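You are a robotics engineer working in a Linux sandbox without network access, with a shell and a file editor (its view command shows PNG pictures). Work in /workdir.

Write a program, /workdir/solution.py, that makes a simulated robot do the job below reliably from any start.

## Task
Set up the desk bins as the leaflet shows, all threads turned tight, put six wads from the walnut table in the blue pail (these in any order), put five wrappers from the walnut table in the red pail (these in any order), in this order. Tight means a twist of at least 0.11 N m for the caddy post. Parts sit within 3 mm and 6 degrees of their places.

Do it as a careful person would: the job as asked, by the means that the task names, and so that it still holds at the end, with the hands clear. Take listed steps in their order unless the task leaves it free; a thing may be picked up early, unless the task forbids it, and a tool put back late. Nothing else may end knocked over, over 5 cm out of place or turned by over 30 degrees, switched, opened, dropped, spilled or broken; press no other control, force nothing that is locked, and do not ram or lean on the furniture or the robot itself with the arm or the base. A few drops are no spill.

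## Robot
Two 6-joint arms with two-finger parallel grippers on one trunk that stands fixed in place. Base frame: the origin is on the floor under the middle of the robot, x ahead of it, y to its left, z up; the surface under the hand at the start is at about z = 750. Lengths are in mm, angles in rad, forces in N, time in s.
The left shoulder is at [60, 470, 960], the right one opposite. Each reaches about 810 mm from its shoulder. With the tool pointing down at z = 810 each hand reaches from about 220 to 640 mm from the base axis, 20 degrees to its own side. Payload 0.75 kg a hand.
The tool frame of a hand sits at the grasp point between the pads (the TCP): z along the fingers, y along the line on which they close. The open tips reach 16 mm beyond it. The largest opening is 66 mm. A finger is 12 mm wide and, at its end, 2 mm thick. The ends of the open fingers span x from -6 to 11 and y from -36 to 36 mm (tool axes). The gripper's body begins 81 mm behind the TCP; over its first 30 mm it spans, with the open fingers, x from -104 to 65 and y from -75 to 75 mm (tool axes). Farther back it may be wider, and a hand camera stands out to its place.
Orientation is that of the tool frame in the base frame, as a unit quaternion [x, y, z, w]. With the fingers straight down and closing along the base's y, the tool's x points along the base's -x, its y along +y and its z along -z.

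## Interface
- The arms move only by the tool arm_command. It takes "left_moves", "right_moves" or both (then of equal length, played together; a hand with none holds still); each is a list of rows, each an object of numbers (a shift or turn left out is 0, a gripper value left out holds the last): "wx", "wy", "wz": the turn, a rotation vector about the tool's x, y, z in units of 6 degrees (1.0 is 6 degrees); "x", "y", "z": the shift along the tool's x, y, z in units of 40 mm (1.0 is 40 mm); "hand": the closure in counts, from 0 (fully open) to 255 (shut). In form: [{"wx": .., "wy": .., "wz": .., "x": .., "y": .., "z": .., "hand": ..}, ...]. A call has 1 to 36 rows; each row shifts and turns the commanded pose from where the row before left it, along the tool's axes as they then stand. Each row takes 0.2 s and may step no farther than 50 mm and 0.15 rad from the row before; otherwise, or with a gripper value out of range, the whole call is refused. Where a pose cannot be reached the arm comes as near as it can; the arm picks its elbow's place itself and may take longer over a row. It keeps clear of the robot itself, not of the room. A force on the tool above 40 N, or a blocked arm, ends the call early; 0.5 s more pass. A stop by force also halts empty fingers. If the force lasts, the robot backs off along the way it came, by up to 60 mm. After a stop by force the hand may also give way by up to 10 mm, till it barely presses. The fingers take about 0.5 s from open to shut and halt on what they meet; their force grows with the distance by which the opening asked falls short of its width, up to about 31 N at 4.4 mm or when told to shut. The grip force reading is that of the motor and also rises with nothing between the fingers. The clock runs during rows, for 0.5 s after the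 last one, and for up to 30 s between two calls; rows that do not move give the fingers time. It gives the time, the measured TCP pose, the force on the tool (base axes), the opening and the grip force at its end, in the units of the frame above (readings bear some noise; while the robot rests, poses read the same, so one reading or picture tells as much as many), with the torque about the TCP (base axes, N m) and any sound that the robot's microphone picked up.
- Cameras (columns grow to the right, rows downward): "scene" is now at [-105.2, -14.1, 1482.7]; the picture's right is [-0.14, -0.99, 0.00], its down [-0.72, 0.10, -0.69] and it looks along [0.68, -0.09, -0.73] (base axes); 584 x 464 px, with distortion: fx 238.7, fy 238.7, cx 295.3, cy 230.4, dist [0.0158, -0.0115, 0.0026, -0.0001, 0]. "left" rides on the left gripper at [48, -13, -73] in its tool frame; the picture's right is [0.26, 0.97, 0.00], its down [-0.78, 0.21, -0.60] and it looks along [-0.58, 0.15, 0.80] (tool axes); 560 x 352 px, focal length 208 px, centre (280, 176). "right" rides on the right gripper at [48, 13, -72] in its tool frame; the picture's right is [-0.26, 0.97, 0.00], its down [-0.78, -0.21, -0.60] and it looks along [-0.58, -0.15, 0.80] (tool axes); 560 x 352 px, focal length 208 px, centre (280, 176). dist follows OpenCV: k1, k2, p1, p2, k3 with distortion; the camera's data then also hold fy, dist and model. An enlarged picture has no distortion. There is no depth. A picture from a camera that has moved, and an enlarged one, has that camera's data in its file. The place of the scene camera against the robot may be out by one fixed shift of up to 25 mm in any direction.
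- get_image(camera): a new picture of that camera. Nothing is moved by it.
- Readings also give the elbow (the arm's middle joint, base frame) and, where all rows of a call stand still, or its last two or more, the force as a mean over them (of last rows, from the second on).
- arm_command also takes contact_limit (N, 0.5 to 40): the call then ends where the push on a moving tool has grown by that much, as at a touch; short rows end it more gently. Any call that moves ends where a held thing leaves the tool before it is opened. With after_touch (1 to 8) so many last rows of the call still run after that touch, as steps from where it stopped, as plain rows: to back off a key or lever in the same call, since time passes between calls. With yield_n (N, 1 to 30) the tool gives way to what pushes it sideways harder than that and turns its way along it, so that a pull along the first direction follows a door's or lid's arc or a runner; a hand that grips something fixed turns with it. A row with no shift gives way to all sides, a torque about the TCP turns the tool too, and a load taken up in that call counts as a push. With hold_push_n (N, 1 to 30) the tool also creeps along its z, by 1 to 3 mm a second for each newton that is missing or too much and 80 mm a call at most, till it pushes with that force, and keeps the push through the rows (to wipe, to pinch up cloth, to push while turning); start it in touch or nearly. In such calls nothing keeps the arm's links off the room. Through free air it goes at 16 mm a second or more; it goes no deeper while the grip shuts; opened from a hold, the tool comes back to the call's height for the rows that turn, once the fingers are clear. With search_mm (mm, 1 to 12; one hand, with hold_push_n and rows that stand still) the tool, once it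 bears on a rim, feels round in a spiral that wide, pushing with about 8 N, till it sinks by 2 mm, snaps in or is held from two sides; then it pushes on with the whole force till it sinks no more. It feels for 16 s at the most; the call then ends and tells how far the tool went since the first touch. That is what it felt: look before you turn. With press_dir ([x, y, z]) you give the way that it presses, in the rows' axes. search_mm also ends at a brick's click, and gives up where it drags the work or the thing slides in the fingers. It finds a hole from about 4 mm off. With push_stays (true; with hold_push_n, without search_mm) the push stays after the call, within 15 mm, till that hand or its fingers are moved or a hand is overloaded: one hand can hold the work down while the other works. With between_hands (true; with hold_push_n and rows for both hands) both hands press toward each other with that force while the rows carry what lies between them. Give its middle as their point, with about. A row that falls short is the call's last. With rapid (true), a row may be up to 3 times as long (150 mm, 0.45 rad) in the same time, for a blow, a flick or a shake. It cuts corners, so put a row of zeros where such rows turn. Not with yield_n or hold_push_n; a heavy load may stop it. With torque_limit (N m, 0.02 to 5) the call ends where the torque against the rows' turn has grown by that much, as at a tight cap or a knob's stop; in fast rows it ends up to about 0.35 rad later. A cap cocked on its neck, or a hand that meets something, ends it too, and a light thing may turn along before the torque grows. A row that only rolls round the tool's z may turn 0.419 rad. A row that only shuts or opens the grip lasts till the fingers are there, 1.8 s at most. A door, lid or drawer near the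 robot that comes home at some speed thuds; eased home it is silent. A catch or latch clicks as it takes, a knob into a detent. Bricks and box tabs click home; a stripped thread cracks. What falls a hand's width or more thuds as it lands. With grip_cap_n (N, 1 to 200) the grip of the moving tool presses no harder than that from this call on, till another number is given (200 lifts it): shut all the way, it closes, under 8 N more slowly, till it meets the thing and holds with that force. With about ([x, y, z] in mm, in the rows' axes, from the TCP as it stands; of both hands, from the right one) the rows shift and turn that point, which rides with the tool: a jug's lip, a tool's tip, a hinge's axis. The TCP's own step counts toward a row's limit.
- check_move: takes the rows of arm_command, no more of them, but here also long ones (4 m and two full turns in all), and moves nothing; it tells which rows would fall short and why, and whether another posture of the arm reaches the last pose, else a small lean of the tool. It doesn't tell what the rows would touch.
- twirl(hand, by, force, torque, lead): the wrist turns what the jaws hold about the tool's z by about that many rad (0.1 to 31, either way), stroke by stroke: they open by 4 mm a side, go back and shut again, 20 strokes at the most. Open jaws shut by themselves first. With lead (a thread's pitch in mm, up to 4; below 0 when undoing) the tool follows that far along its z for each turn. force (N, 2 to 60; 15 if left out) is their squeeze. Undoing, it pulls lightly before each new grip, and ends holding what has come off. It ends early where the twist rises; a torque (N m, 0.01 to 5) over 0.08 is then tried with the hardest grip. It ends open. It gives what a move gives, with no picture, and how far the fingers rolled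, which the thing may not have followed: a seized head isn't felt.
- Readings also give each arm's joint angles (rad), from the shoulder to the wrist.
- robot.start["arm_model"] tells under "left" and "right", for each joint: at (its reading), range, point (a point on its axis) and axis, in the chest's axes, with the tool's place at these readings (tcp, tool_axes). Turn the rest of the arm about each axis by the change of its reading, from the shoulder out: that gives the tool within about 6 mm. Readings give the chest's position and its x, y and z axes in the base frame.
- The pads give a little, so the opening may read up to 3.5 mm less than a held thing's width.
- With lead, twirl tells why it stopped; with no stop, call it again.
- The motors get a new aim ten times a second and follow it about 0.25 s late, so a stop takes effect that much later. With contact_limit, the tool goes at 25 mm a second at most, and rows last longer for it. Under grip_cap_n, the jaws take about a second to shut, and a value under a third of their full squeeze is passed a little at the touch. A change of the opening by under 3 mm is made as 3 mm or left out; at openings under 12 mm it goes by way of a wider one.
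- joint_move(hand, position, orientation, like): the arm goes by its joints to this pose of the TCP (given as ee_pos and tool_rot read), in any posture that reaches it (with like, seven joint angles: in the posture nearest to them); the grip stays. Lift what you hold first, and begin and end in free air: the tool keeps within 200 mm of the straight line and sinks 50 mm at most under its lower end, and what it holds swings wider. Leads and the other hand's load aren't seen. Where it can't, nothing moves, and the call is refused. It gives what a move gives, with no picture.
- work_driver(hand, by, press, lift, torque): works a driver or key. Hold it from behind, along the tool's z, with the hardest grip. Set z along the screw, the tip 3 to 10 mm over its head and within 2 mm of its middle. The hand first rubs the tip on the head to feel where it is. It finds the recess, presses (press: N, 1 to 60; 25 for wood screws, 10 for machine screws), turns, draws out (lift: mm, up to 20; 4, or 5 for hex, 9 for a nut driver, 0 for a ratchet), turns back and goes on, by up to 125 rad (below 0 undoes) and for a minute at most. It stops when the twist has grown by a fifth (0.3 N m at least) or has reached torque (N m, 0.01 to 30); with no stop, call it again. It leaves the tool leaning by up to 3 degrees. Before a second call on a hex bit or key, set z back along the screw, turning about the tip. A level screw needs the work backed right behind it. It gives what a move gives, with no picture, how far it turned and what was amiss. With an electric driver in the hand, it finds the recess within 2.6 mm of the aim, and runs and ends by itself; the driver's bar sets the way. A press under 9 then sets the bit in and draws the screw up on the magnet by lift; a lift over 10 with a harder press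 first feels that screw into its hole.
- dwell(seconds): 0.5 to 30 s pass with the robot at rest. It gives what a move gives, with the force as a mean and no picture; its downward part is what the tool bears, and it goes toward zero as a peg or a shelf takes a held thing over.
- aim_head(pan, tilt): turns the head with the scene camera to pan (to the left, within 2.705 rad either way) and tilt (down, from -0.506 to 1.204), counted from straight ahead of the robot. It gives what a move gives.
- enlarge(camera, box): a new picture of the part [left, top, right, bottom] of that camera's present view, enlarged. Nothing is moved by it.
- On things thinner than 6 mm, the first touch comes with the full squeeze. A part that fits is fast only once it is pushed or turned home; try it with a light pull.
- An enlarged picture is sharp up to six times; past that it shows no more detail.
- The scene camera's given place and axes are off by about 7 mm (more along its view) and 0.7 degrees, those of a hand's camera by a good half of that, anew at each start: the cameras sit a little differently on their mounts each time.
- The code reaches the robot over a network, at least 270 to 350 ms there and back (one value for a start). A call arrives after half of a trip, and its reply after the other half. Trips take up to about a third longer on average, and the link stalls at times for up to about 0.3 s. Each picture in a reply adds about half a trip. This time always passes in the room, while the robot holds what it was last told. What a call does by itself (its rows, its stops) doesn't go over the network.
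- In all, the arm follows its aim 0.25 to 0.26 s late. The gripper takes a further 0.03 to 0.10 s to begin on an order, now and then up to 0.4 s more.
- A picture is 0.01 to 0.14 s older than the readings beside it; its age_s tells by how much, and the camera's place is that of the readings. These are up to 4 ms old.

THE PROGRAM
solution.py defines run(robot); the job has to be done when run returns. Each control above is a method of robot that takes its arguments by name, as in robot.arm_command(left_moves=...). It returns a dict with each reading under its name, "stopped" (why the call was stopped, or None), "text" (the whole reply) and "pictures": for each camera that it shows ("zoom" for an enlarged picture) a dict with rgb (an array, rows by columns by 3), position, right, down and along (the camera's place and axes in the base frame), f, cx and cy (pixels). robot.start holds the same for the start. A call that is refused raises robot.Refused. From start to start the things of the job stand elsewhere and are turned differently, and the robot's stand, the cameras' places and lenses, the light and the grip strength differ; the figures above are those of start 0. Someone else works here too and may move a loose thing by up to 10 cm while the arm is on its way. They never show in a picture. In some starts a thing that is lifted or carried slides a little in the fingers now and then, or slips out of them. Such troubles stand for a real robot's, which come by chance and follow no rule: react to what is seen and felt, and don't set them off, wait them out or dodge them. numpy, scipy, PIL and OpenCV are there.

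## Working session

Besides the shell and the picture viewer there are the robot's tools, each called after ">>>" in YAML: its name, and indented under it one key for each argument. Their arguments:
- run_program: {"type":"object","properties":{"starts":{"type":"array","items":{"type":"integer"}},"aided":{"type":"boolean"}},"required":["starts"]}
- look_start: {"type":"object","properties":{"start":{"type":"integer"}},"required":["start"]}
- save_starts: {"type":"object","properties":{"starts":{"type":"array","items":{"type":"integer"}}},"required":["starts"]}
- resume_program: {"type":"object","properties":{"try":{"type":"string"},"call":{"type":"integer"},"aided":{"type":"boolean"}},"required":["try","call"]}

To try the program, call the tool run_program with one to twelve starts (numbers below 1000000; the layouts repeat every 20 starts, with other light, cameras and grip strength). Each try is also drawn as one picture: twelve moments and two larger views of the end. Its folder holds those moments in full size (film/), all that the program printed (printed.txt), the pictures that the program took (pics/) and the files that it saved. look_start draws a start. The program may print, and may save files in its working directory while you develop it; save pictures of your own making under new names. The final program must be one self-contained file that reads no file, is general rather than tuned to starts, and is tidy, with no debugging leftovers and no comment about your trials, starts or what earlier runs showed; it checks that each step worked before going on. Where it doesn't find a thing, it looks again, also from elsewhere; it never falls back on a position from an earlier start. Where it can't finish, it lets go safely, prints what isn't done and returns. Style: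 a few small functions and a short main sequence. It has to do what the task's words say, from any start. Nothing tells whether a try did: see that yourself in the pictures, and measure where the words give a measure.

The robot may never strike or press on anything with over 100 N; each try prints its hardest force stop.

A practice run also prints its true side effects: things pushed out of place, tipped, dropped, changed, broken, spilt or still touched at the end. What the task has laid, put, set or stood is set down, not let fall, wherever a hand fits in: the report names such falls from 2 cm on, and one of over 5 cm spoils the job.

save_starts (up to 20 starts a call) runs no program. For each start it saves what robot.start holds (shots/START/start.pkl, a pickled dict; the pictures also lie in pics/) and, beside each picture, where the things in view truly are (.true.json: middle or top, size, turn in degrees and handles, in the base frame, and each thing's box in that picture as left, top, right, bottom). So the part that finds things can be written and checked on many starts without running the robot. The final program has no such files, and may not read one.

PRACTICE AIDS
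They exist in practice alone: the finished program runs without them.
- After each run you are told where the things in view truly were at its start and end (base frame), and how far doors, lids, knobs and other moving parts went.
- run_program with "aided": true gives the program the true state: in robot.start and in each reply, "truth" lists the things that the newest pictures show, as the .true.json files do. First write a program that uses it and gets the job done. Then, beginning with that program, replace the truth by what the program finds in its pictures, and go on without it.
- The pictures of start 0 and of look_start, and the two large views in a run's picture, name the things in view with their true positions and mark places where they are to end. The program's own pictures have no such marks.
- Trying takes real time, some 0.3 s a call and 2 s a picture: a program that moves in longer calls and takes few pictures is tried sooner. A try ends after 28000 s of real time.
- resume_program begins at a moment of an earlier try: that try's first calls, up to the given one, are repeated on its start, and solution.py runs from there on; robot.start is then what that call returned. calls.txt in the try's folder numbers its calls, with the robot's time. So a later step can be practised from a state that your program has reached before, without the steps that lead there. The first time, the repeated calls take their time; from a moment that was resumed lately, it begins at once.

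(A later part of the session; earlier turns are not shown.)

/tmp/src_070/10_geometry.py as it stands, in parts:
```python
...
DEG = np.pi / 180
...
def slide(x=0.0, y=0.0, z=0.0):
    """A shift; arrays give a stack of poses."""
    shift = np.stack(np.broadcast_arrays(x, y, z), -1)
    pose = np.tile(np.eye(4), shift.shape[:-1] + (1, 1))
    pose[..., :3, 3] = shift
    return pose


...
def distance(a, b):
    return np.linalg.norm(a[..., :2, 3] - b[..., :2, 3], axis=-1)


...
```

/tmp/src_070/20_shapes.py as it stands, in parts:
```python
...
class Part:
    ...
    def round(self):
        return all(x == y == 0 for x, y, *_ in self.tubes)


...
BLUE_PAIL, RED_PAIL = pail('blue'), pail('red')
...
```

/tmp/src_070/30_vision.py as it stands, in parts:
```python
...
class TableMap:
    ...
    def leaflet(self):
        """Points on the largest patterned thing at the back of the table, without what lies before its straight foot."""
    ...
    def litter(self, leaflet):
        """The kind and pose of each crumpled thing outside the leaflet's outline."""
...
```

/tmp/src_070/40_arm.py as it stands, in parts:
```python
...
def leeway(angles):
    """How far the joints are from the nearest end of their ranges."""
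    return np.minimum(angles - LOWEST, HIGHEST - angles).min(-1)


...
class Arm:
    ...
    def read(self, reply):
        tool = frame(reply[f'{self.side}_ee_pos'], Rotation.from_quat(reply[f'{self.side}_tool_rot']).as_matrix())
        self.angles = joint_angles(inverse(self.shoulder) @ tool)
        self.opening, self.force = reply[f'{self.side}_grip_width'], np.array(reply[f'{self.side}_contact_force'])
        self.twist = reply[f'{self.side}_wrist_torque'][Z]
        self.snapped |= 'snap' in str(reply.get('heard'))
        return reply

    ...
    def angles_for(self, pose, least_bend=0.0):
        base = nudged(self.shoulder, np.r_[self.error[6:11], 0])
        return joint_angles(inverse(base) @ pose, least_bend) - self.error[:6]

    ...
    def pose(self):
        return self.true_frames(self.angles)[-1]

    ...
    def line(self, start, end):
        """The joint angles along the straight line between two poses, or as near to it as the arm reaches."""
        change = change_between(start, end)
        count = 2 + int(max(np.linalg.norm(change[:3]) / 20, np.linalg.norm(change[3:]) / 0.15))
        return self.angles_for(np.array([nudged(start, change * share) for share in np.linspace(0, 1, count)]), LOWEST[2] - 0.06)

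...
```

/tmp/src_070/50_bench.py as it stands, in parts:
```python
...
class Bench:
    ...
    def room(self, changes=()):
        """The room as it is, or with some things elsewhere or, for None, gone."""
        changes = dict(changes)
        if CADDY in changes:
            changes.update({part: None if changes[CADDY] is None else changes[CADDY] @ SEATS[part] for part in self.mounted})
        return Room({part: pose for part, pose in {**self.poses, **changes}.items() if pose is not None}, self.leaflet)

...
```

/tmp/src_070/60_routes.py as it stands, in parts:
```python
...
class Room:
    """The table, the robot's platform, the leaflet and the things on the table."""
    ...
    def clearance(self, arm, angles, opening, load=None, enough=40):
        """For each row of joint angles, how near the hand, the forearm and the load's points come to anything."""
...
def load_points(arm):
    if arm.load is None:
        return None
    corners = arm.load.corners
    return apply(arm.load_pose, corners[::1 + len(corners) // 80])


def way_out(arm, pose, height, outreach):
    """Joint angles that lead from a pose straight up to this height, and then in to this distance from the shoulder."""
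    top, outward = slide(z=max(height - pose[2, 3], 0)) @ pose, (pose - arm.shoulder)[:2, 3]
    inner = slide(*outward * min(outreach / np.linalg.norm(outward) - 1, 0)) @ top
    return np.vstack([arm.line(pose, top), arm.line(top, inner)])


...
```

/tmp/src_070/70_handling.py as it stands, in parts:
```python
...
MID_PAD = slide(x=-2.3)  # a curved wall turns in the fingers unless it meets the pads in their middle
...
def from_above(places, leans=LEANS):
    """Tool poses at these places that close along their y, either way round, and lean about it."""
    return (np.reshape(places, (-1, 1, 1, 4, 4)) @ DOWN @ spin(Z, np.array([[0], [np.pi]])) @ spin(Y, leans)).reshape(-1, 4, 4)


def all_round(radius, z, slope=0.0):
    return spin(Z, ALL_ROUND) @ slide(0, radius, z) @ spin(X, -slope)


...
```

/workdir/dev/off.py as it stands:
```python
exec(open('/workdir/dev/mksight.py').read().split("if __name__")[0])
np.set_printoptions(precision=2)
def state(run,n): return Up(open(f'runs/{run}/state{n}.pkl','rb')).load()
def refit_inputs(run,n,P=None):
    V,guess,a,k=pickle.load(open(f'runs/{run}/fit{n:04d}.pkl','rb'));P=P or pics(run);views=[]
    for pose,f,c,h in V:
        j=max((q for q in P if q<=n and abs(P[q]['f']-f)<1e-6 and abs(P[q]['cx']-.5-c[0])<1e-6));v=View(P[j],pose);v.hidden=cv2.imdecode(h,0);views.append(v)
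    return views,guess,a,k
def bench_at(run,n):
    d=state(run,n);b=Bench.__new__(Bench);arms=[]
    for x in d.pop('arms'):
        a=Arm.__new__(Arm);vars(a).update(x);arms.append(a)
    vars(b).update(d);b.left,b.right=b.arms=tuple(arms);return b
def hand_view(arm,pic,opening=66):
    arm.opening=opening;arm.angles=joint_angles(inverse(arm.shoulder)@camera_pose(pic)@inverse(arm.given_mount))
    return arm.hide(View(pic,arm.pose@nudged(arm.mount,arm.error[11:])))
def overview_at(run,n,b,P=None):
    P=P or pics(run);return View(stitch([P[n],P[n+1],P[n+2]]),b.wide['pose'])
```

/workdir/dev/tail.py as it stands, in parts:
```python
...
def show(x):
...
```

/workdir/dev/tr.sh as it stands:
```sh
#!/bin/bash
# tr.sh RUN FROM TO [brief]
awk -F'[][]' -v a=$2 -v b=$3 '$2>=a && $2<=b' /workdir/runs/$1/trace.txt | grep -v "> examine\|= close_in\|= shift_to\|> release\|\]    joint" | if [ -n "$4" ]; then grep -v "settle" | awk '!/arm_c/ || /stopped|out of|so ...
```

View /tmp/m.png

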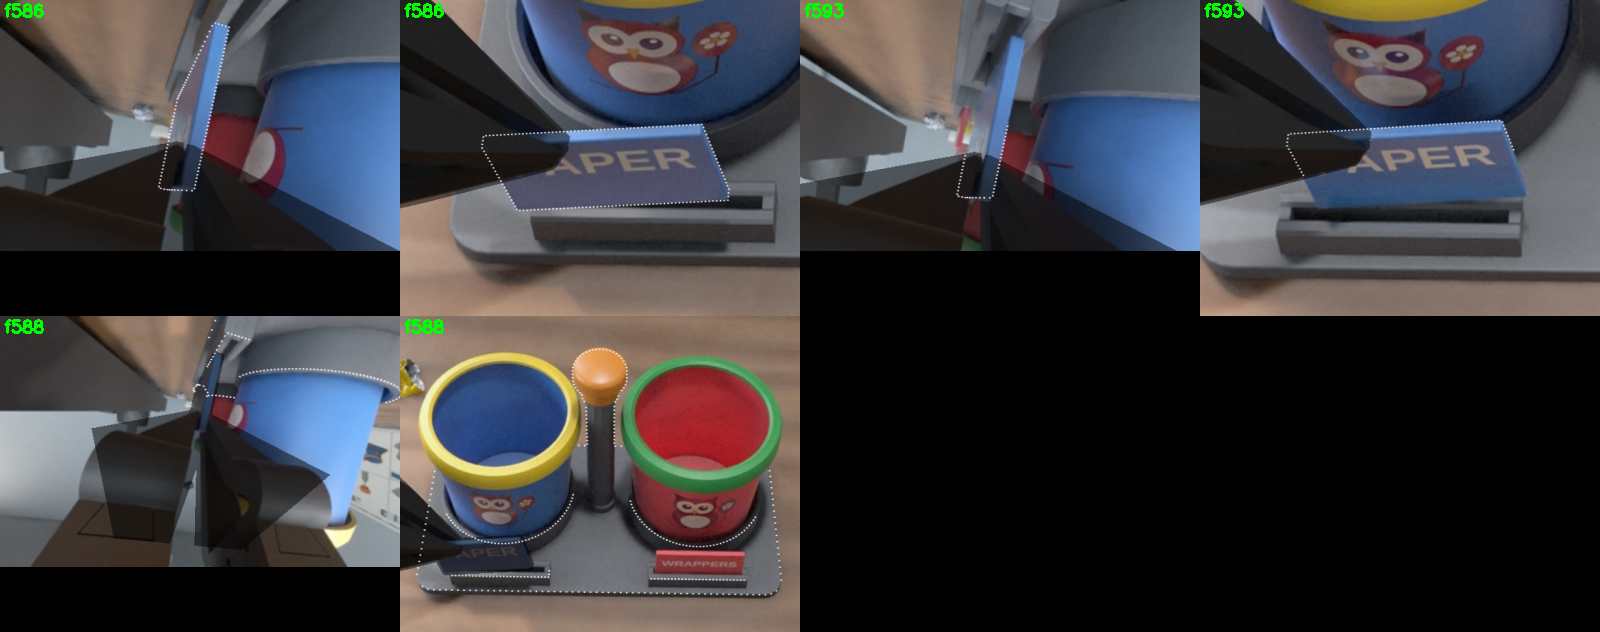

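```bash
cd /workdir && grep -h "is_down blue sign" runs/070_start69/trace.txt | cut -c1-120; echo; grep -h "is_down .* sign" runs/070_start{67,70,71,72,73,75,77,79,82,83}/trace.txt runs/066*/trace.txt | sed 's/ \+/ /g' | sort -k3,3 -s| grep "<12" | cut -c1-120; W=200 dev/tr.sh 070_start69 730 738 | cut -c1-200
```

```text
[593]   is_down blue sign False 14.8<12.2 [ 2.5 -4.7 14.2 -1.  -0.2 -0.3] w 2.9
[605]   is_down blue sign False 15.0<12.2 [ 3.6 -4.1 14.4 -0.9 -0.4  0. ] w 2.9
[618]   is_down blue sign False 14.4<12.2 [ 3.5 -4.6 13.9 -0.7 -0.5  0. ] w 2.9
[630]   is_down blue sign False 13.3<12.2 [ 2.4 -4.7 12.7 -0.9 -0.6 -0.4] w 2.9
[641]   is_down blue sign False 14.5<12.2 [ 3.8 -5.3 13.9 -0.6 -0.9 -0.5] w 2.9
[655]   is_down blue sign False 14.6<12.2 [ 4.5 -6.8 14.1 -0.7 -0.3 -0.1] w 2.9
[673]   is_down blue sign False 15.2<12.2 [ 5.3 -5.9 14.4 -1.1 -0.7  0.1] w 2.9
[687]   is_down blue sign False 14.9<12.2 [ 3.1 -6.1 14.3 -0.9 -0.5 -0.1] w 2.9
[699]   is_down blue sign False 14.9<12.2 [ 2.7 -3.7 14.4 -0.8 -0.5 -0.6] w 2.9
[711]   is_down blue sign False 14.6<12.2 [ 1.7 -4.  14.2 -0.6 -0.3 -0.4] w 2.9
[722]   is_down blue sign False 15.3<12.2 [ 2.  -4.6 14.8 -0.9 -0.3 -0.4] w 2.9
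[734]   is_down blue sign False 14.9<12.2 [ 2.3 -4.6 14.4 -0.7 -0.2 -0.6] w 2.9

[730] is_down blue sign True 5.9<12.2 [-0.2 1.4 5.7 0.2 0.3 -0.1] w 2.7
[634] is_down blue sign False 14.1<12.2 [ 2.3 -5.4 13.7 -0.7 0.1 -0.7] w 2.7
[645] is_down blue sign True 8.3<12.2 [ 0.1 -3.3 8.2 0.1 0. -0.9] w 2.7
[593] is_down blue sign True 6.1<12.2 [-0.7 1.1 6. 0.1 0.1 0. ] w 2.8
[682] is_down blue sign True 6.4<12.2 [-0.4 -0.5 6.1 0.4 0.1 -0.1] w 2.7
[926] is_down blue sign True 7.4<12.2 [-0.6 2. 7.3 -0.1 -0.2 0. ] w 2.9
[547] is_down blue sign True 5.6<12.2 [-0.1 0.5 5.4 0.3 0. 0.2] w 2.8
[597] is_down blue sign True 7.5<12.2 [-0.8 0.3 7.4 0. -0.2 0. ] w 2.9
[666] is_down blue sign False 12.6<12.2 [ 3. -2.4 12.2 -0.6 -0.4 -0.7] w 2.9
[679] is_down blue sign True 7.5<12.2 [ 0.7 -1.9 7.3 -0. -0.3 -0.5] w 2.9
[624] is_down blue sign False 14.3<12.2 [ 3.6 -2.9 13.8 -0.7 -0.4 -0.4] w 2.9
[635] is_down blue sign True 6.9<12.2 [ 0.6 -0.7 6.8 0.2 0. -0.4] w 2.9
[825] is_down blue sign True 6.5<12.2 [-0.1 -1.1 6.4 0. -0. 0. ] w 2.8
[659] is_down blue sign False 13.7<12.2 [ 2.2 -5.3 13.2 -0.7 -0.5 -0.4] w 2.9
[671] is_down blue sign True 9.3<12.2 [ 0.6 -3.2 9. 0. -0.4 -0.7] w 2.9
[777] is_down blue sign False 15.0<12.2 [ 1.1 -3.7 14.1 -1.2 -0.7 -1.1] w 2.9
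[788] is_down blue sign True 10.0<12.2 [ 0. -2.1 9.9 -0.1 -0.3 -0.8] w 2.9
[697] is_down blue sign True 5.9<12.2 [ 0.1 0.5 5.8 0.1 -0. 0.2] w 3.0
[715] is_down blue sign True 5.8<12.2 [-0. 0.8 5.7 0.1 0.2 -0. ] w 2.7
[692] is_down blue sign True 5.4<12.2 [-0.4 2.4 5.1 0.5 0. -0.1] w 2.9
[685] is_down blue sign False 13.1<12.2 [ 2. -3. 12.7 -0.5 -0.3 -0.7] w 3.0
[696] is_down blue sign True 7.9<12.2 [ 0.8 -0.8 7.8 0.2 -0.1 -0.6] w 3.0
[615] is_down blue sign True 6.3<12.2 [-1.3 0.8 6.2 0. -0.1 -0.1] w 2.7
[675] is_down red sign True 9.8<12.2 [ 0.2 1.2 9.7 0.2 -0.1 -0.2] w 2.7
[754] is_down red sign True 7.2<12.2 [ 0. 0.3 7.1 0.2 -0.2 0.1] w 2.6
[568] is_down red sign False 15.4<12.2 [ 1.8 4.9 14.8 0.9 -0.5 0.9] w 2.7
[579] is_down red sign True 10.4<12.2 [-0.3 3.5 10.2 -0.1 -0.3 0.6] w 2.7
[537] is_down red sign True 7.4<12.2 [-0. 1.1 7.3 -0. -0.2 0. ] w 2.8
[625] is_down red sign True 8.3<12.2 [-0.8 0.1 8.2 0. -0.1 0.3] w 2.7
[872] is_down red sign True 7.1<12.2 [-0.8 -0.4 7. -0.2 -0.1 -0.1] w 2.9
[492] is_down red sign True 7.7<12.2 [-0.5 -0.6 7.6 -0.2 -0. 0.2] w 2.8
[543] is_down red sign True 7.5<12.2 [-0.5 -0.2 7.3 -0.2 -0.2 -0. ] w 2.9
[606] is_down red sign True 7.2<12.2 [-0.6 0.7 7. -0.3 -0. -0.1] w 2.9
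[570] is_down red sign True 7.6<12.2 [ 0.6 0.2 7.5 -0. -0.3 0.1] w 2.9
[771] is_down red sign True 7.2<12.2 [ 0.2 0.1 6.9 -0.4 -0.3 0.4] w 2.8
[605] is_down red sign True 7.6<12.2 [-0.2 0.2 7.5 -0.1 -0.2 0.2] w 2.9
[720] is_down red sign True 6.8<12.2 [-0.3 -0. 6.8 -0.1 -0. 0.5] w 2.9
[642] is_down red sign True 6.8<12.2 [-0.3 0.3 6.7 -0.1 -0. -0.1] w 3.0
[657] is_down red sign True 6.4<12.2 [-0.6 0.2 6.2 -0.1 0.2 0.2] w 2.7
[636] is_down red sign True 7.4<12.2 [-0.5 -0.8 7.2 -0.3 -0. 0.2] w 2.9
[627] is_down red sign True 6.2<12.2 [ 0.4 -0.7 6.1 -0.1 0.1 -0.1] w 3.0
[561] is_down red sign True 8.4<12.2 [-1.1 0.1 8.3 0.1 0.2 0.2] w 2.7
[730] arm_c l n=11 p=[279.2 114.5 813.8] F=[ 0.6 -0.4 -0.8] w=2.9 T=-0.01 t=1132.6
[730] settle [-0.3 -1.7 0.6 0.1 0.2 0. ] -> [ 0.6 -0.1 -0.7 0. 0.2 0.2] 1
[730] trim [0.02, 0.16] obs [0.03, 0.16]
[731] arm_c l n=4 p=[279.7 113.8 809.5] F=[-3.5 4.6 12.9] w=2.9 T=0.03 t=1134.2
[732] arm_c l n=2 p=[280.1 112.8 808.9] F=[-3.6 4.5 14.4] w=2.9 T=0.05 t=1135.4
[734] fit blue sign <[288.7 79.6 777.3] y-91.2 t8.7> d [ 0.8 -2.1 -0.2 0.3 -0. -0.4] share 0.85 TRUE [291, 89, 795] y-88 t4
[734] is_down blue sign False 14.9<12.2 [ 2.3 -4.6 14.4 -0.7 -0.2 -0.6] w 2.9
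[735] arm_c l n=4 p=[277. 115.7 814. ] F=[ 1.5 -1.2 -4.6] w=2.9 T=0.0 t=1137.9
[736] arm_c l n=4 p=[266.8 127.4 823.2] F=[ 1.9 -1.4 -4.5] w=2.9 T=0.08 t=1139.5
[736] ! put_in the blue sign does not go into its place
[736] ! hook_in the blue sign does not go into its place
[736] ## trouble mount blue sign . : the blue sign does not go into its place
[736] checkpoint trouble 736
[736] > recover
[737] arm_c l n=1 p=[266.6 127.5 823.3] F=[ 1.2 -0.4 -4.4] w=2.9 T=0.05 t=1140.5
[737] ## trouble in recover: the left arm has no clear way
[737] ! recover the left arm has no clear way
[737] > recover
[738] arm_c l n=1 p=[266.5 127.6 823.4] F=[ 0.8 -1. -5.2] w=2.9 T=0.02 t=1141.7
[738] ## trouble in recover: the left arm has no clear way
[738] ! recover the left arm has no clear way
[738] > recover
```

```bash
cd /workdir && cat > /tmp/t3.py <<'E'
exec(open('/workdir/dev/off.py').read())
for n in (657,736):
  b=bench_at('070_start69',n);arm=b.left;room=b.room();print(show(arm.pose),arm.angles,{p.name:show(q) for p,q in b.poses.items() if distance(q,arm.pose)<250})
  margin=22;goal=arm.home
  at_ends = room.clearance(arm, [arm.angles, goal], arm.opening, load_points(arm), margin);print(at_ends)
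  up=way_out(arm,arm.pose,1000,np.inf);print(room.clearance(arm, up, arm.opening, load_points(arm), margin),leeway(up))
  up=arm.line(arm.pose,arm.pose@slide(z=-60));print(room.clearance(arm, up, arm.opening, load_points(arm), margin),leeway(up))
E
python3 /tmp/t3.py; W=200 dev/tr.sh 070_start70 752 772 b
```

```text
<[276.61 126.98 831.01] y94.4 t68.6> [-0.65  0.7   2.23 -2.14  1.06  2.92] {'caddy': '<[345.57   7.82 750.  ] y-90.8 t0.0>', 'blue pail': '<[360.7   87.62 758.  ] y-90.8 t0.0>', 'green ring': '<[358.45 -72.37 866.  ] y-90.8 t0.0>', 'yellow ring': '<[360.7   87.62 866.  ] y-90.8 t0.0>', 'knob': '<[359.57   7.62 906.  ] y-90.8 t0.0>', 'red pail': '<[358.45 -72.37 758.  ] y-90.8 t0.0>', 'red sign': '<[283.95 -71.32 758.  ] y-90.8 t0.0>', 'post': '<[359.57   7.62 766.  ] y-90.8 t0.0>', 'wad': '<[417.06 244.06 750.  ] y45.7 t0.0>', 'wrapper': '<[490.95 210.56 750.  ] y121.2 t0.0>'}
[16.27 22.  ]
[16.27 19.93 19.06 20.46 22.   22.   22.   22.   22.   22.   22.   22.  ] [0.12 0.18 0.25 0.32 0.35 0.36 0.37 0.39 0.41 0.43 0.43 0.43]
[16.27 17.95 19.64 21.32 22.  ] [0.12 0.12 0.12 0.13 0.14]
<[275.11 127.89 826.9 ] y96.9 t79.5> [-0.61  0.86  2.2  -2.15  1.33  3.04] {'caddy': '<[345.8    7.64 750.  ] y-90.5 t0.0>', 'blue pail': '<[360.49  87.51 758.  ] y-90.5 t0.0>', 'green ring': '<[359.1  -72.48 866.  ] y-90.5 t0.0>', 'yellow ring': '<[360.49  87.51 866.  ] y-90.5 t0.0>', 'knob': '<[359.8    7.52 906.  ] y-90.5 t0.0>', 'red pail': '<[359.1  -72.48 758.  ] y-90.5 t0.0>', 'red sign': '<[284.6  -71.83 758.  ] y-90.5 t0.0>', 'post': '<[359.8    7.52 766.  ] y-90.5 t0.0>', 'wad': '<[417.1  243.93 750.  ] y46.5 t0.0>', 'wrapper': '<[490.78 210.87 750.  ] y121.7 t0.0>'}
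[ 4.46 22.  ]
[ 4.46 15.81 21.21 21.95 22.   22.   22.   22.   22.   22.   22.   22.  ] [-0.    0.04  0.1   0.15  0.22  0.28  0.33  0.34  0.35  0.37  0.37  0.37]
[4.46 5.09 6.57 7.04] [-0.   -0.02 -0.04 -0.05]
[754] fit red sign <[294.2 -80.6 770. ] y-90.5 t8.2> d [-0.5 0. -1.3 0.1 -0. -0.1] share 1.00 TRUE [290, -83, 789] y-90 t8
[754] is_down red sign True 7.2<12.2 [ 0. 0.3 7.1 0.2 -0.2 0.1] w 2.6
[754] = put_in right <[294.8 -80.9 762.9] y-90.4 t8.0> 13.70 -> <[294.2 -81. 762.9] y-90.6 t8.0> 0.4s
[756] = hook_in right <[294.7 -84.8 758. ] y-90.4 t0.0> 13.70 -> <[294. -84.9 758. ] y-90.6 t0.0> 0.4s
[760] fit red sign <[294. -83.9 760.3] y-90.5 t0.4> d [-0.2 0.5 0.4 0. -0. 0. ] share 1.00 TRUE [291, -84, 779] y-90 t1
[760] is_down red sign True 2.5<9.0 [-0.1 0.9 2.3 0.4 0. 0.1] w 2.6
[760] weigh [0.11, -0.05] -> [0.39, -0.09]
[769] fit caddy <[355.7 -5.4 750. ] y-90.4 t0.0> d [ 0.3 0.2 0. 0. -0. 0.2] share 0.69 TRUE [352, -5, 765] y-90 t0
[770] fit blue sign <[407. 707.3 758. ] y-90.0 t0.0> d [ 0.4 2.2 0. 0. 0. -0.5] share 0.68 TRUE [348, -391, 779] y-75 t0
[771] fit red sign <[295.1 -84.3 758. ] y-90.6 t0.0> d [ 0.5 0.6 0. -0. 0. -0.1] share 1.00 TRUE [290, -84, 779] y-91 t0
[771] checkpoint put the red sign in 771
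[771] STEP put the blue sign in
[771] > pick_for blue sign . right a(1, 4, 4)
[771] ! pick_for there is no way to take the blue sign
[771] ## trouble mount blue sign . : there is no way to take the blue sign
[771] checkpoint trouble 771
[771] > recover
```

```bash
cd /workdir && grep -n "fit blue sign" runs/070_start70/trace.txt | head -8 | cut -c1-170; W=520 dev/pic.py 070_start70:766,768,f770 3
```

```text
10:[16]   fit blue sign <[410.5 732.5 758. ] y-90.0 t0.0> d [ 0.5  2.4  0.  -0.  -0.  -0.6] share 0.66 TRUE [350, -390, 779] y-75 t0
35:[47]   fit blue sign <[410.5 714.4 758. ] y-90.0 t0.0> d [ 0.5 -0.2  0.   0.  -0.  -0.6] share 0.66 TRUE [350, -390, 779] y-75 t0
51:[65]   fit blue sign <[410.5 702.7 758. ] y-90.0 t0.0> d [ 0.5 -1.1  0.   0.  -0.  -0.5] share 0.70 TRUE [350, -390, 779] y-75 t0
56:[71]   fit blue sign <[407.7 720.8 758. ] y-90.1 t0.0> d [ 1.2  2.7 -0.  -0.   0.   0.1] share 0.69 TRUE [350, -390, 779] y-75 t0
308:[219]   fit blue sign <[ 355.  -391.9  758. ] y-75.2 t0.0> d [-0.3  0.4 -0.   0.   0.   0. ] share 0.97 TRUE [350, -390, 779] y-75 t0
339:[241]   fit blue sign <[407.8 716.6 758. ] y-90.2 t0.0> d [ 1.4  0.7  0.   0.   0.  -0.8] share 0.69 TRUE [350, -390, 779] y-75 t0
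357:[259]   fit blue sign <[ 355.  -391.9  758. ] y-75.2 t0.0> d [-0.2 -0.  -0.   0.   0.   0.1] share 0.97 TRUE [350, -390, 779] y-75 t0
373:[277]   fit blue sign <[407.8 720.9 758. ] y-90.0 t0.0> d [ 1.4  1.3  0.   0.  -0.   0. ] share 0.65 TRUE [350, -390, 779] y-75 t0
```

View /tmp/m.png

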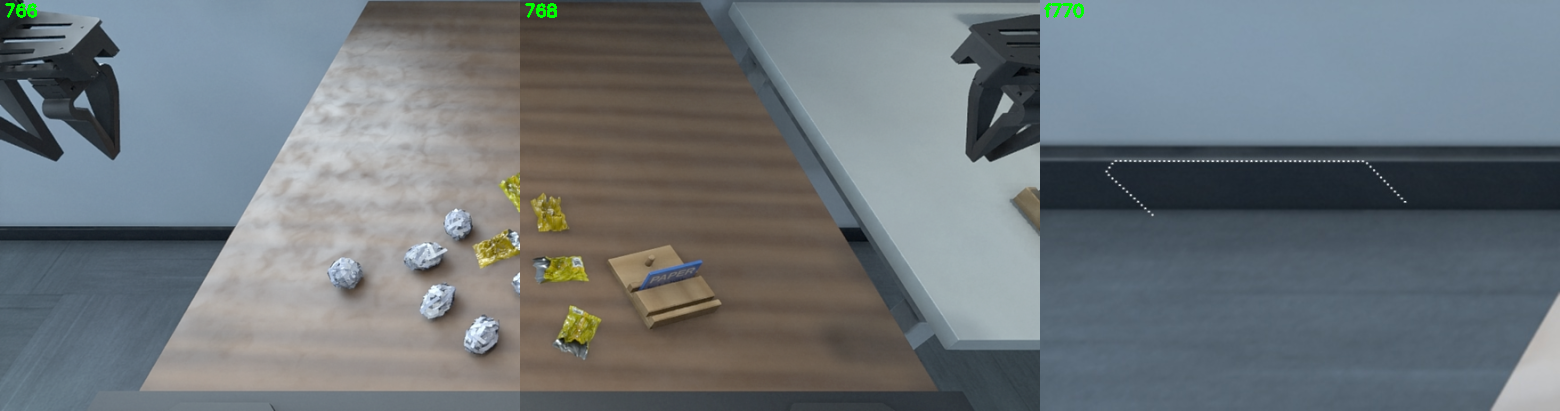

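```bash
cd /workdir && W=180 dev/tr.sh 070_start68 350 362 | head -30; cat > /tmp/t3.py <<'E'
exec(open('/workdir/dev/off.py').read())
b=bench_at('070_start68',369);arm=b.right;p=RED_PAIL;print(show(b.poses[p]),b.leaflet.round().tolist(),arm.error[:6]/DEG,arm.error[6:9])
for lean in (40,50,55,60,65,70):
    poses=from_above(all_round(56.2, 113, 4.4 * DEG), np.array([-lean,lean])*DEG) @ MID_PAD
    A=arm.angles_for(b.poses[p]@poses[:,None]@slide(z=[0,-25,-65]))
    free=leeway(A).min(1)*(np.ptp(A,axis=1).max(1)<1)
    gaps=b.room().clearance(arm,A,30,enough=12).reshape(-1,3).min(1)
    g0=Room({p:b.poses[p]},np.array([[2000,0],[2000,10],[2010,0.]])).clearance(arm,A[:,0],2,enough=12)
    print(lean,[(int(k//4*15),k%4,round(free[k],2),round(float(gaps[k]),1),round(float(g0[k]),1)) for k in np.argsort(-free)[:6]])
E
python3 /tmp/t3.py
```

```text
[350] fit red pail <[ 675.2 -162. 750. ] y-0.0 t0.0> d [-0.6 0.1 -0. 0. -0. -0. ] share 0.99 TRUE [672, -171, 810] y-88 t0
[350] = sight_owl red pail -> True 0.0s
[350] > pick_for red pail . right a(1, 4, 4)
[350] > close_in right red pail . <[ 54.9 -12.6 114.1] y-107.5 t30.3>
[351] arm_c r n=1 p=[ 279.2 -520.3 1076.7] F=[-1.5 -0.2 -0.9] w=65.7 T=-0.02 t=662.6
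[352] arm_c r n=14 p=[ 623.2 -221.2 926.3] F=[-5.8 -3.8 -0.6] w=65.7 T=-0.03 t=666.2
[353] fit red pail <[ 677.1 -162.3 750. ] y-87.3 t0.0> d [ 1.8 -0.3 -0. -0. -0. 0. ] share 0.99 TRUE [672, -171, 810] y-88 t0
[353] = examine right red pail -> True 0.0s
[354] arm_c r n=1 p=[ 624.6 -220.7 927. ] F=[-1.7 -0.9 1.2] w=29.7 T=-0.05 t=668.0
[355] arm_c r n=4 p=[ 647.1 -224.3 891.1] F=[-6.5 -2.7 0.2] w=29.7 T=-0.03 t=669.7
[356] arm_c r n=11 p=[ 646.8 -223.4 892.5] F=[-4.8 -2.7 -0.4] w=29.7 T=0.05 t=672.7
[357] arm_c r n=11 p=[ 648.5 -222.9 890.3] F=[-5.6 -3. -1.1] w=29.7 T=0.03 t=675.9
[357] settle [-0.8 -1.6 1.8 0.2 0. -0.1] -> [ 0.6 -0.1 0.9 -0.1 -0. -0.4] 2
[357] trim [0.25, 0.08] obs [0.46, 0.69]
[358] arm_c r n=5 {'contact_limit': 10} p=[ 660.2 -223.7 863.4] F=[-7.4 -2.4 0.9] w=29.7 T=-0.01 t=678.0
[359] arm_c r n=1 {'grip_cap_n': 200} p=[ 660.7 -223.7 862.4] F=[-6.3 -3.1 0.5] w=0.0 T=-0.03 t=679.3
[359] weigh [0.25, 0.08] -> [1.21, -0.82]
[360] arm_c r n=1 p=[ 661.7 -223.6 860.6] F=[-7.9 -3.8 0.6] w=0.0 T=0.02 t=680.3
[361] arm_c r n=1 p=[ 661.9 -223.7 860.8] F=[-3.6 -1.7 -1.2] w=30.0 T=0.03 t=682.4
[362] arm_c r n=4 p=[ 641. -221.6 888. ] F=[ 7.6 4.4 -0.8] w=30.0 T=0.08 t=684.0
[362] ! close_in the fingers missed the red pail
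[362] ! pick_for the fingers missed the red pail
[362] ## trouble mount red pail . : the fingers missed the red pail
[362] checkpoint trouble 362
[362] > recover
<[ 741.39 -162.78  750.  ] y-85.9 t0.0> [[911.0, 0.0], [878.0, 392.0], [868.0, 392.0], [863.0, 392.0], [857.0, 390.0], [787.0, 371.0], [783.0, 370.0], [777.0, 367.0], [774.0, 364.0], [772.0, 362.0], [769.0, 356.0], [767.0, 351.0], [766.0, 345.0], [755.0, 153.0], [750.0, 46.0], [746.0, -25.0], [746.0, -39.0], [746.0, -48.0], [748.0, -52.0], [748.0, -54.0], [750.0, -56.0], [751.0, -59.0], [752.0, -61.0], [758.0, -64.0], [861.0, -100.0], [878.0, -74.0]] [ 0.07 -0.21  0.5   1.87 -1.22 -3.09] [ 6.7  -0.5   0.14]
40 [(285, np.int64(1), np.float64(-0.0), 3.8, -1.6), (135, np.int64(3), np.float64(-0.04), 6.0, -1.7), (270, np.int64(1), np.float64(-0.06), 6.0, -1.7), (255, np.int64(1), np.float64(-0.07), 6.0, -1.7), (135, np.int64(0), np.float64(-0.11), 8.1, -1.7), (150, np.int64(3), np.float64(-0.12), 6.0, -1.7)]
50 [(135, np.int64(3), np.float64(0.19), -0.9, -1.7), (270, np.int64(1), np.float64(0.18), -0.9, -1.7), (135, np.int64(0), np.float64(0.18), 1.9, -1.5), (270, np.int64(2), np.float64(0.18), 1.9, -1.5), (255, np.int64(1), np.float64(0.16), -0.9, -1.7), (255, np.int64(2), np.float64(0.15), 1.9, -1.5)]
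55 [(135, np.int64(0), np.float64(0.18), 0.5, -1.7), (255, np.int64(1), np.float64(0.18), -0.9, -1.6), (135, np.int64(3), np.float64(0.18), -0.9, -1.6), (255, np.int64(2), np.float64(0.17), 0.5, -1.7), (150, np.int64(3), np.float64(0.15), -0.9, -1.6), (150, np.int64(0), np.float64(0.15), 0.5, -1.7)]
60 [(255, np.int64(1), np.float64(0.18), -1.6, -1.7), (255, np.int64(2), np.float64(0.18), 0.1, -1.7), (150, np.int64(0), np.float64(0.16), 0.1, -1.7), (150, np.int64(3), np.float64(0.16), -1.6, -1.7), (135, np.int64(0), np.float64(0.15), 0.1, -1.7), (135, np.int64(3), np.float64(0.15), -1.6, -1.7)]
65 [(255, np.int64(2), np.float64(0.18), -0.4, -1.7), (255, np.int64(1), np.float64(0.18), -1.7, -1.6), (135, np.int64(3), np.float64(0.16), -1.7, -1.6), (135, np.int64(0), np.float64(0.15), -0.4, -1.7), (150, np.int64(0), np.float64(0.15), -0.4, -1.7), (150, np.int64(3), np.float64(0.15), -1.7, -1.6)]
70 [(135, np.int64(3), np.float64(0.2), -1.3, -1.6), (135, np.int64(0), np.float64(0.2), -1.6, -1.7), (255, np.int64(2), np.float64(0.17), -1.6, -1.7), (255, np.int64(1), np.float64(0.16), -1.3, -1.6), (150, np.int64(0), np.float64(0.14), -1.6, -1.7), (150, np.int64(3), np.float64(0.14), -1.3, -1.6)]
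```

```bash
cd /workdir && grep -n "> rake\|> close_in\|= examine\|trouble bin\|STEP" runs/070_start77/trace.txt | sed -n '/wrapper 1 in/,$p' | cut -c1-130 | head -40; W=170 dev/tr.sh 070_start77 845 860
```

```text
968:[686] STEP put wrapper 1 in the red pail
969:[686] > close_in left wrapper . <[ 0.   0.  18.5] y180.0 t0.0>
972:[688] = examine left wrapper -> True 0.0s
994:[702] STEP put wrapper 2 in the red pail
995:[702] > close_in left wrapper . <[ 0.   0.  18.5] y150.0 t0.0>
998:[704] = examine left wrapper -> True 0.0s
1020:[718] STEP put wrapper 3 in the red pail
1021:[718] > close_in left wrapper . <[ 0.   0.  18.5] y0.0 t0.0>
1024:[720] = examine left wrapper -> True 0.0s
1046:[734] STEP put wrapper 4 in the red pail
1047:[734] > close_in left wrapper . <[ 0.   0.  18.5] y180.0 t0.0>
1050:[736] = examine left wrapper -> True 0.0s
1071:[749] STEP put wrapper 5 in the red pail
1072:[749] > rake left wrapper a(6, 4, 4)
1075:[751] = examine left wrapper -> True 0.0s
1084:[762] > rake left wrapper a(6, 4, 4)
1088:[765] = examine left wrapper -> True 0.0s
1097:[776] > rake left wrapper a(6, 4, 4)
1101:[779] = examine left wrapper -> True 0.1s
1110:[790] > rake left wrapper a(6, 4, 4)
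1114:[793] = examine left wrapper -> True 0.1s
1123:[804] > rake left wrapper a(6, 4, 4)
1127:[807] = examine left wrapper -> True 0.1s
1136:[818] > rake left wrapper a(6, 4, 4)
1140:[821] = examine left wrapper -> True 0.1s
1149:[832] > rake left wrapper a(6, 4, 4)
1153:[835] = examine left wrapper -> True 0.1s
1162:[846] > rake left wrapper a(6, 4, 4)
1166:[849] = examine left wrapper -> True 0.0s
1175:[860] ## trouble bin_piece wrapper red pail : the wrapper could not be taken
1179:[864] > rake left wrapper a(6, 4, 4)
1183:[867] = examine left wrapper -> True 0.0s
1192:[878] > rake left wrapper a(6, 4, 4)
1196:[881] = examine left wrapper -> True 0.0s
1205:[892] > rake left wrapper a(6, 4, 4)
1209:[895] = examine left wrapper -> True 0.1s
1218:[906] > rake left wrapper a(6, 4, 4)
1222:[909] = examine left wrapper -> True 0.0s
1231:[920] > rake left wrapper a(6, 4, 4)
1235:[923] = examine left wrapper -> True 0.1s
[846] fit caddy <[335.7 -19.5 750. ] y-92.7 t0.0> d [-0. -0. 0. 0. 0. -0.] share 0.61 TRUE [335, -18, 765] y-92 t0
[846] > rake left wrapper a(6, 4, 4)
[847] arm_c l n=1 p=[ 279.6 519.7 1077.9] F=[-0.2 -0.6 1.2] w=65.8 T=-0.01 t=1558.2
[848] arm_c l n=17 p=[639.9 95.4 817.7] F=[-4.6 3. 2.4] w=65.8 T=-0.02 t=1562.5
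[849] = examine left wrapper -> True 0.0s
[850] arm_c l n=1 p=[642. 94.8 819.3] F=[-0.7 0. 1.3] w=18.5 T=0.02 t=1565.7
[851] arm_c l n=3 p=[659.7 83.8 791. ] F=[-6.9 3.5 2.8] w=18.5 T=-0.01 t=1567.2
[852] arm_c l n=5 {'contact_limit': 15} p=[661.1 82.6 763.4] F=[-5.7 2.6 2.1] w=18.5 T=-0.03 t=1569.4
[853] arm_c l n=19 p=[569.4 254.9 765.7] F=[ 8.2 -5. -0.8] w=18.5 T=-0.01 t=1574.1
[854] arm_c l n=3 p=[570.9 259.2 794.3] F=[ 1.1 -0.5 -1.9] w=18.5 T=0.01 t=1575.6
[855] arm_c l n=14 p=[ 284. 518.9 1082. ] F=[1.9 0.1 1.4] w=18.5 T=-0.01 t=1579.3
[860] fit caddy <[335.7 -19.5 750. ] y-92.7 t0.0> d [ 0. 0. 0. -0. 0. 0.] share 0.62 TRUE [335, -18, 765] y-92 t0
[860] ## trouble bin_piece wrapper red pail : the wrapper could not be taken
[860] checkpoint trouble 860
[860] > recover
```

```bash
cd /workdir && W=400 dev/pic.py 070_start77:751,765,849,758 4;  W=170 dev/tr.sh 070_start77 749 770 | head -24; cat > /tmp/t3.py <<'E'
exec(open('/workdir/dev/off.py').read())
for n in (749,860,976,1773):
  b=bench_at('070_start77',n);print([show(b.poses[p]) for p in b.litter('wrapper')],b.leaflet.round().tolist()[3:-2])
E
python3 /tmp/t3.py
```

```text
[749] arm_c l n=1 p=[339. -80.3 897.2] F=[ 2.4 -3.8 0.9] w=66.1 T=0.02 t=1341.3
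[749] checkpoint put wrapper 4 in the red pail 749
[749] STEP put wrapper 5 in the red pail
[749] > rake left wrapper a(6, 4, 4)
[750] arm_c l n=24 p=[650.6 129. 805.9] F=[-1.5 0.9 1.1] w=66.1 T=0.03 t=1347.2
[751] = examine left wrapper -> True 0.0s
[752] arm_c l n=1 p=[650. 128.7 804.2] F=[-3.5 1.6 1.2] w=18.2 T=-0.02 t=1350.3
[753] arm_c l n=3 p=[668.3 120.8 782.1] F=[-6.2 3.1 1.5] w=18.2 T=0.02 t=1351.8
[754] arm_c l n=4 {'contact_limit': 15} p=[679. 115.1 780.7] F=[ 7.1 -3.3 1.3] w=18.2 T=0.02 t=1354.1 stopped in row 4 (left hand): the force on the tool changed by as mu
[755] arm_c l n=14 p=[555.2 184.9 765.7] F=[ 4.1 -0.6 -1. ] w=18.2 T=0.0 t=1357.8
[756] arm_c l n=3 p=[554.8 184.5 790.6] F=[ 1.5 -0.7 -3.4] w=18.2 T=-0.02 t=1359.3
[757] arm_c l n=15 p=[ 281.6 518. 1080.4] F=[2.3 0.8 1.6] w=18.2 T=0.01 t=1363.2
[762] fit caddy <[335.7 -19.6 750. ] y-92.7 t0.0> d [ 0.2 0. 0. -0. 0. -0.1] share 0.65 TRUE [335, -18, 765] y-92 t0
[762] > rake left wrapper a(6, 4, 4)
[763] arm_c l n=1 p=[ 279.5 520. 1077. ] F=[0.2 0.2 0. ] w=66.1 T=-0.03 t=1371.1
[764] arm_c l n=17 p=[669. 146. 818.2] F=[-5.4 1.8 1.4] w=66.1 T=-0.01 t=1375.4
[765] = examine left wrapper -> True 0.0s
[766] arm_c l n=1 p=[670.8 145.4 819.1] F=[-3.6 2.4 0.7] w=17.8 T=0.0 t=1378.8
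[767] arm_c l n=3 p=[692.6 140.2 790.7] F=[-6. 3.1 2.3] w=17.8 T=0.01 t=1380.3
[768] arm_c l n=5 {'contact_limit': 15} p=[693.8 140.2 763.6] F=[-6.4 3.1 3.3] w=17.8 T=0.05 t=1382.5
[769] arm_c l n=23 p=[464.1 232.5 765.8] F=[ 4.7 -3.1 -1.9] w=17.8 T=0.06 t=1388.0
[770] arm_c l n=3 p=[463.6 232.4 796.3] F=[ 0.7 -0.5 -2.7] w=17.8 T=0.01 t=1389.5
['<[666.57 119.48 750.  ] y68.9 t0.0>'] [[852.0, 328.0], [813.0, 319.0], [756.0, 305.0], [752.0, 304.0], [751.0, 304.0], [748.0, 302.0], [746.0, 301.0], [743.0, 298.0], [741.0, 295.0], [740.0, 294.0], [738.0, 288.0], [720.0, 35.0], [718.0, 12.0], [712.0, -88.0], [712.0, -116.0], [715.0, -122.0], [720.0, -127.0], [796.0, -142.0], [847.0, -150.0], [853.0, -151.0]]
['<[685.87 115.92 750.  ] y70.1 t0.0>'] [[852.0, 328.0], [813.0, 319.0], [756.0, 305.0], [752.0, 304.0], [751.0, 304.0], [748.0, 302.0], [746.0, 301.0], [743.0, 298.0], [741.0, 295.0], [740.0, 294.0], [738.0, 288.0], [718.0, 14.0], [710.0, -106.0], [710.0, -112.0], [712.0, -116.0], [715.0, -122.0], [720.0, -127.0], [796.0, -142.0], [847.0, -150.0], [853.0, -151.0]]
['<[691.18 120.14 750.  ] y66.5 t0.0>'] [[852.0, 328.0], [805.0, 317.0], [756.0, 305.0], [752.0, 304.0], [751.0, 304.0], [748.0, 302.0], [746.0, 301.0], [743.0, 298.0], [741.0, 295.0], [740.0, 294.0], [738.0, 288.0], [718.0, 14.0], [710.0, -106.0], [710.0, -112.0], [712.0, -116.0], [715.0, -122.0], [720.0, -127.0], [794.0, -142.0], [847.0, -150.0], [853.0, -151.0]]
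['<[693.96 122.49 750.  ] y61.4 t0.0>'] [[852.0, 328.0], [805.0, 317.0], [756.0, 305.0], [752.0, 304.0], [751.0, 304.0], [748.0, 302.0], [745.0, 300.0], [740.0, 294.0], [738.0, 288.0], [726.0, 120.0], [718.0, 14.0], [710.0, -106.0], [710.0, -112.0], [712.0, -116.0], [715.0, -122.0], [720.0, -127.0], [793.0, -142.0], [852.0, -151.0]]Traceback (most recent call last):
  File "/workdir/dev/pic.py", line 15, in <module>
    L=[(255*(cv2.imread(P[calls.index(int(c))])/255.)**.75).astype(np.uint8)]
                          ~~~~~~~~~~~^^^^^^^^
ValueError: 758 is not in list
```

View /tmp/m.png

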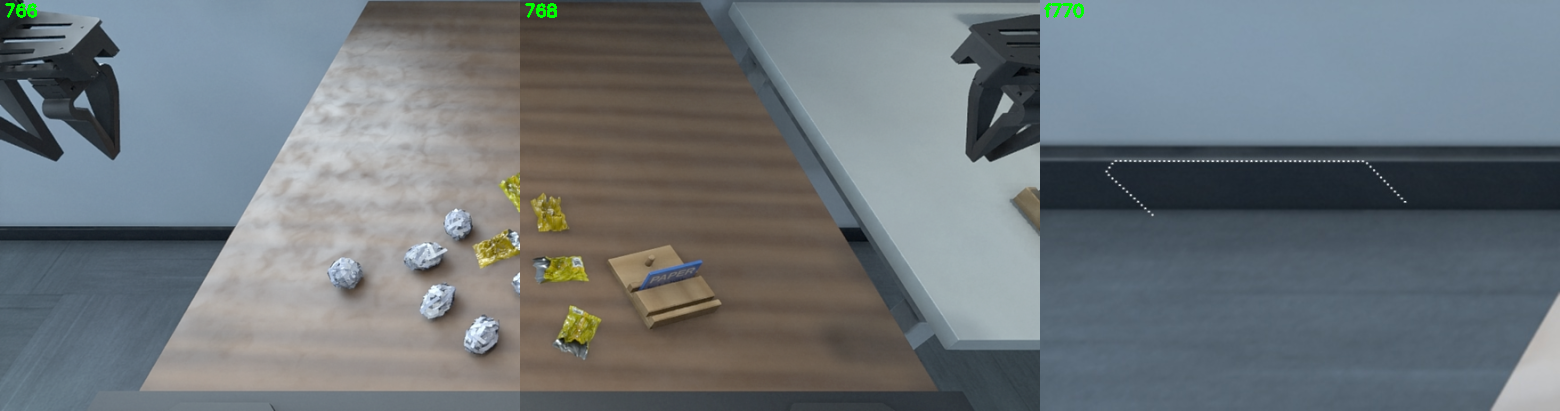

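```bash
cd /workdir && W=400 dev/pic.py 070_start77:751,765,849,760 4; grep "^\[754\]" runs/070_start77/trace.txt; grep -E "^ *75[34] " runs/070_start77/calls.txt | cut -c1-300
```

```text
[754]    arm_c l n=4 {'contact_limit': 15} p=[679.  115.1 780.7] F=[ 7.1 -3.3  1.3] w=18.2 T=0.02 t=1354.1 stopped in row 4 (left hand): the force on the tool changed by as much as was asked; the commanded pose now lies on the row's line, as far along as the tool got
753 1351.8 s arm_command
754 1354.1 s arm_command
```

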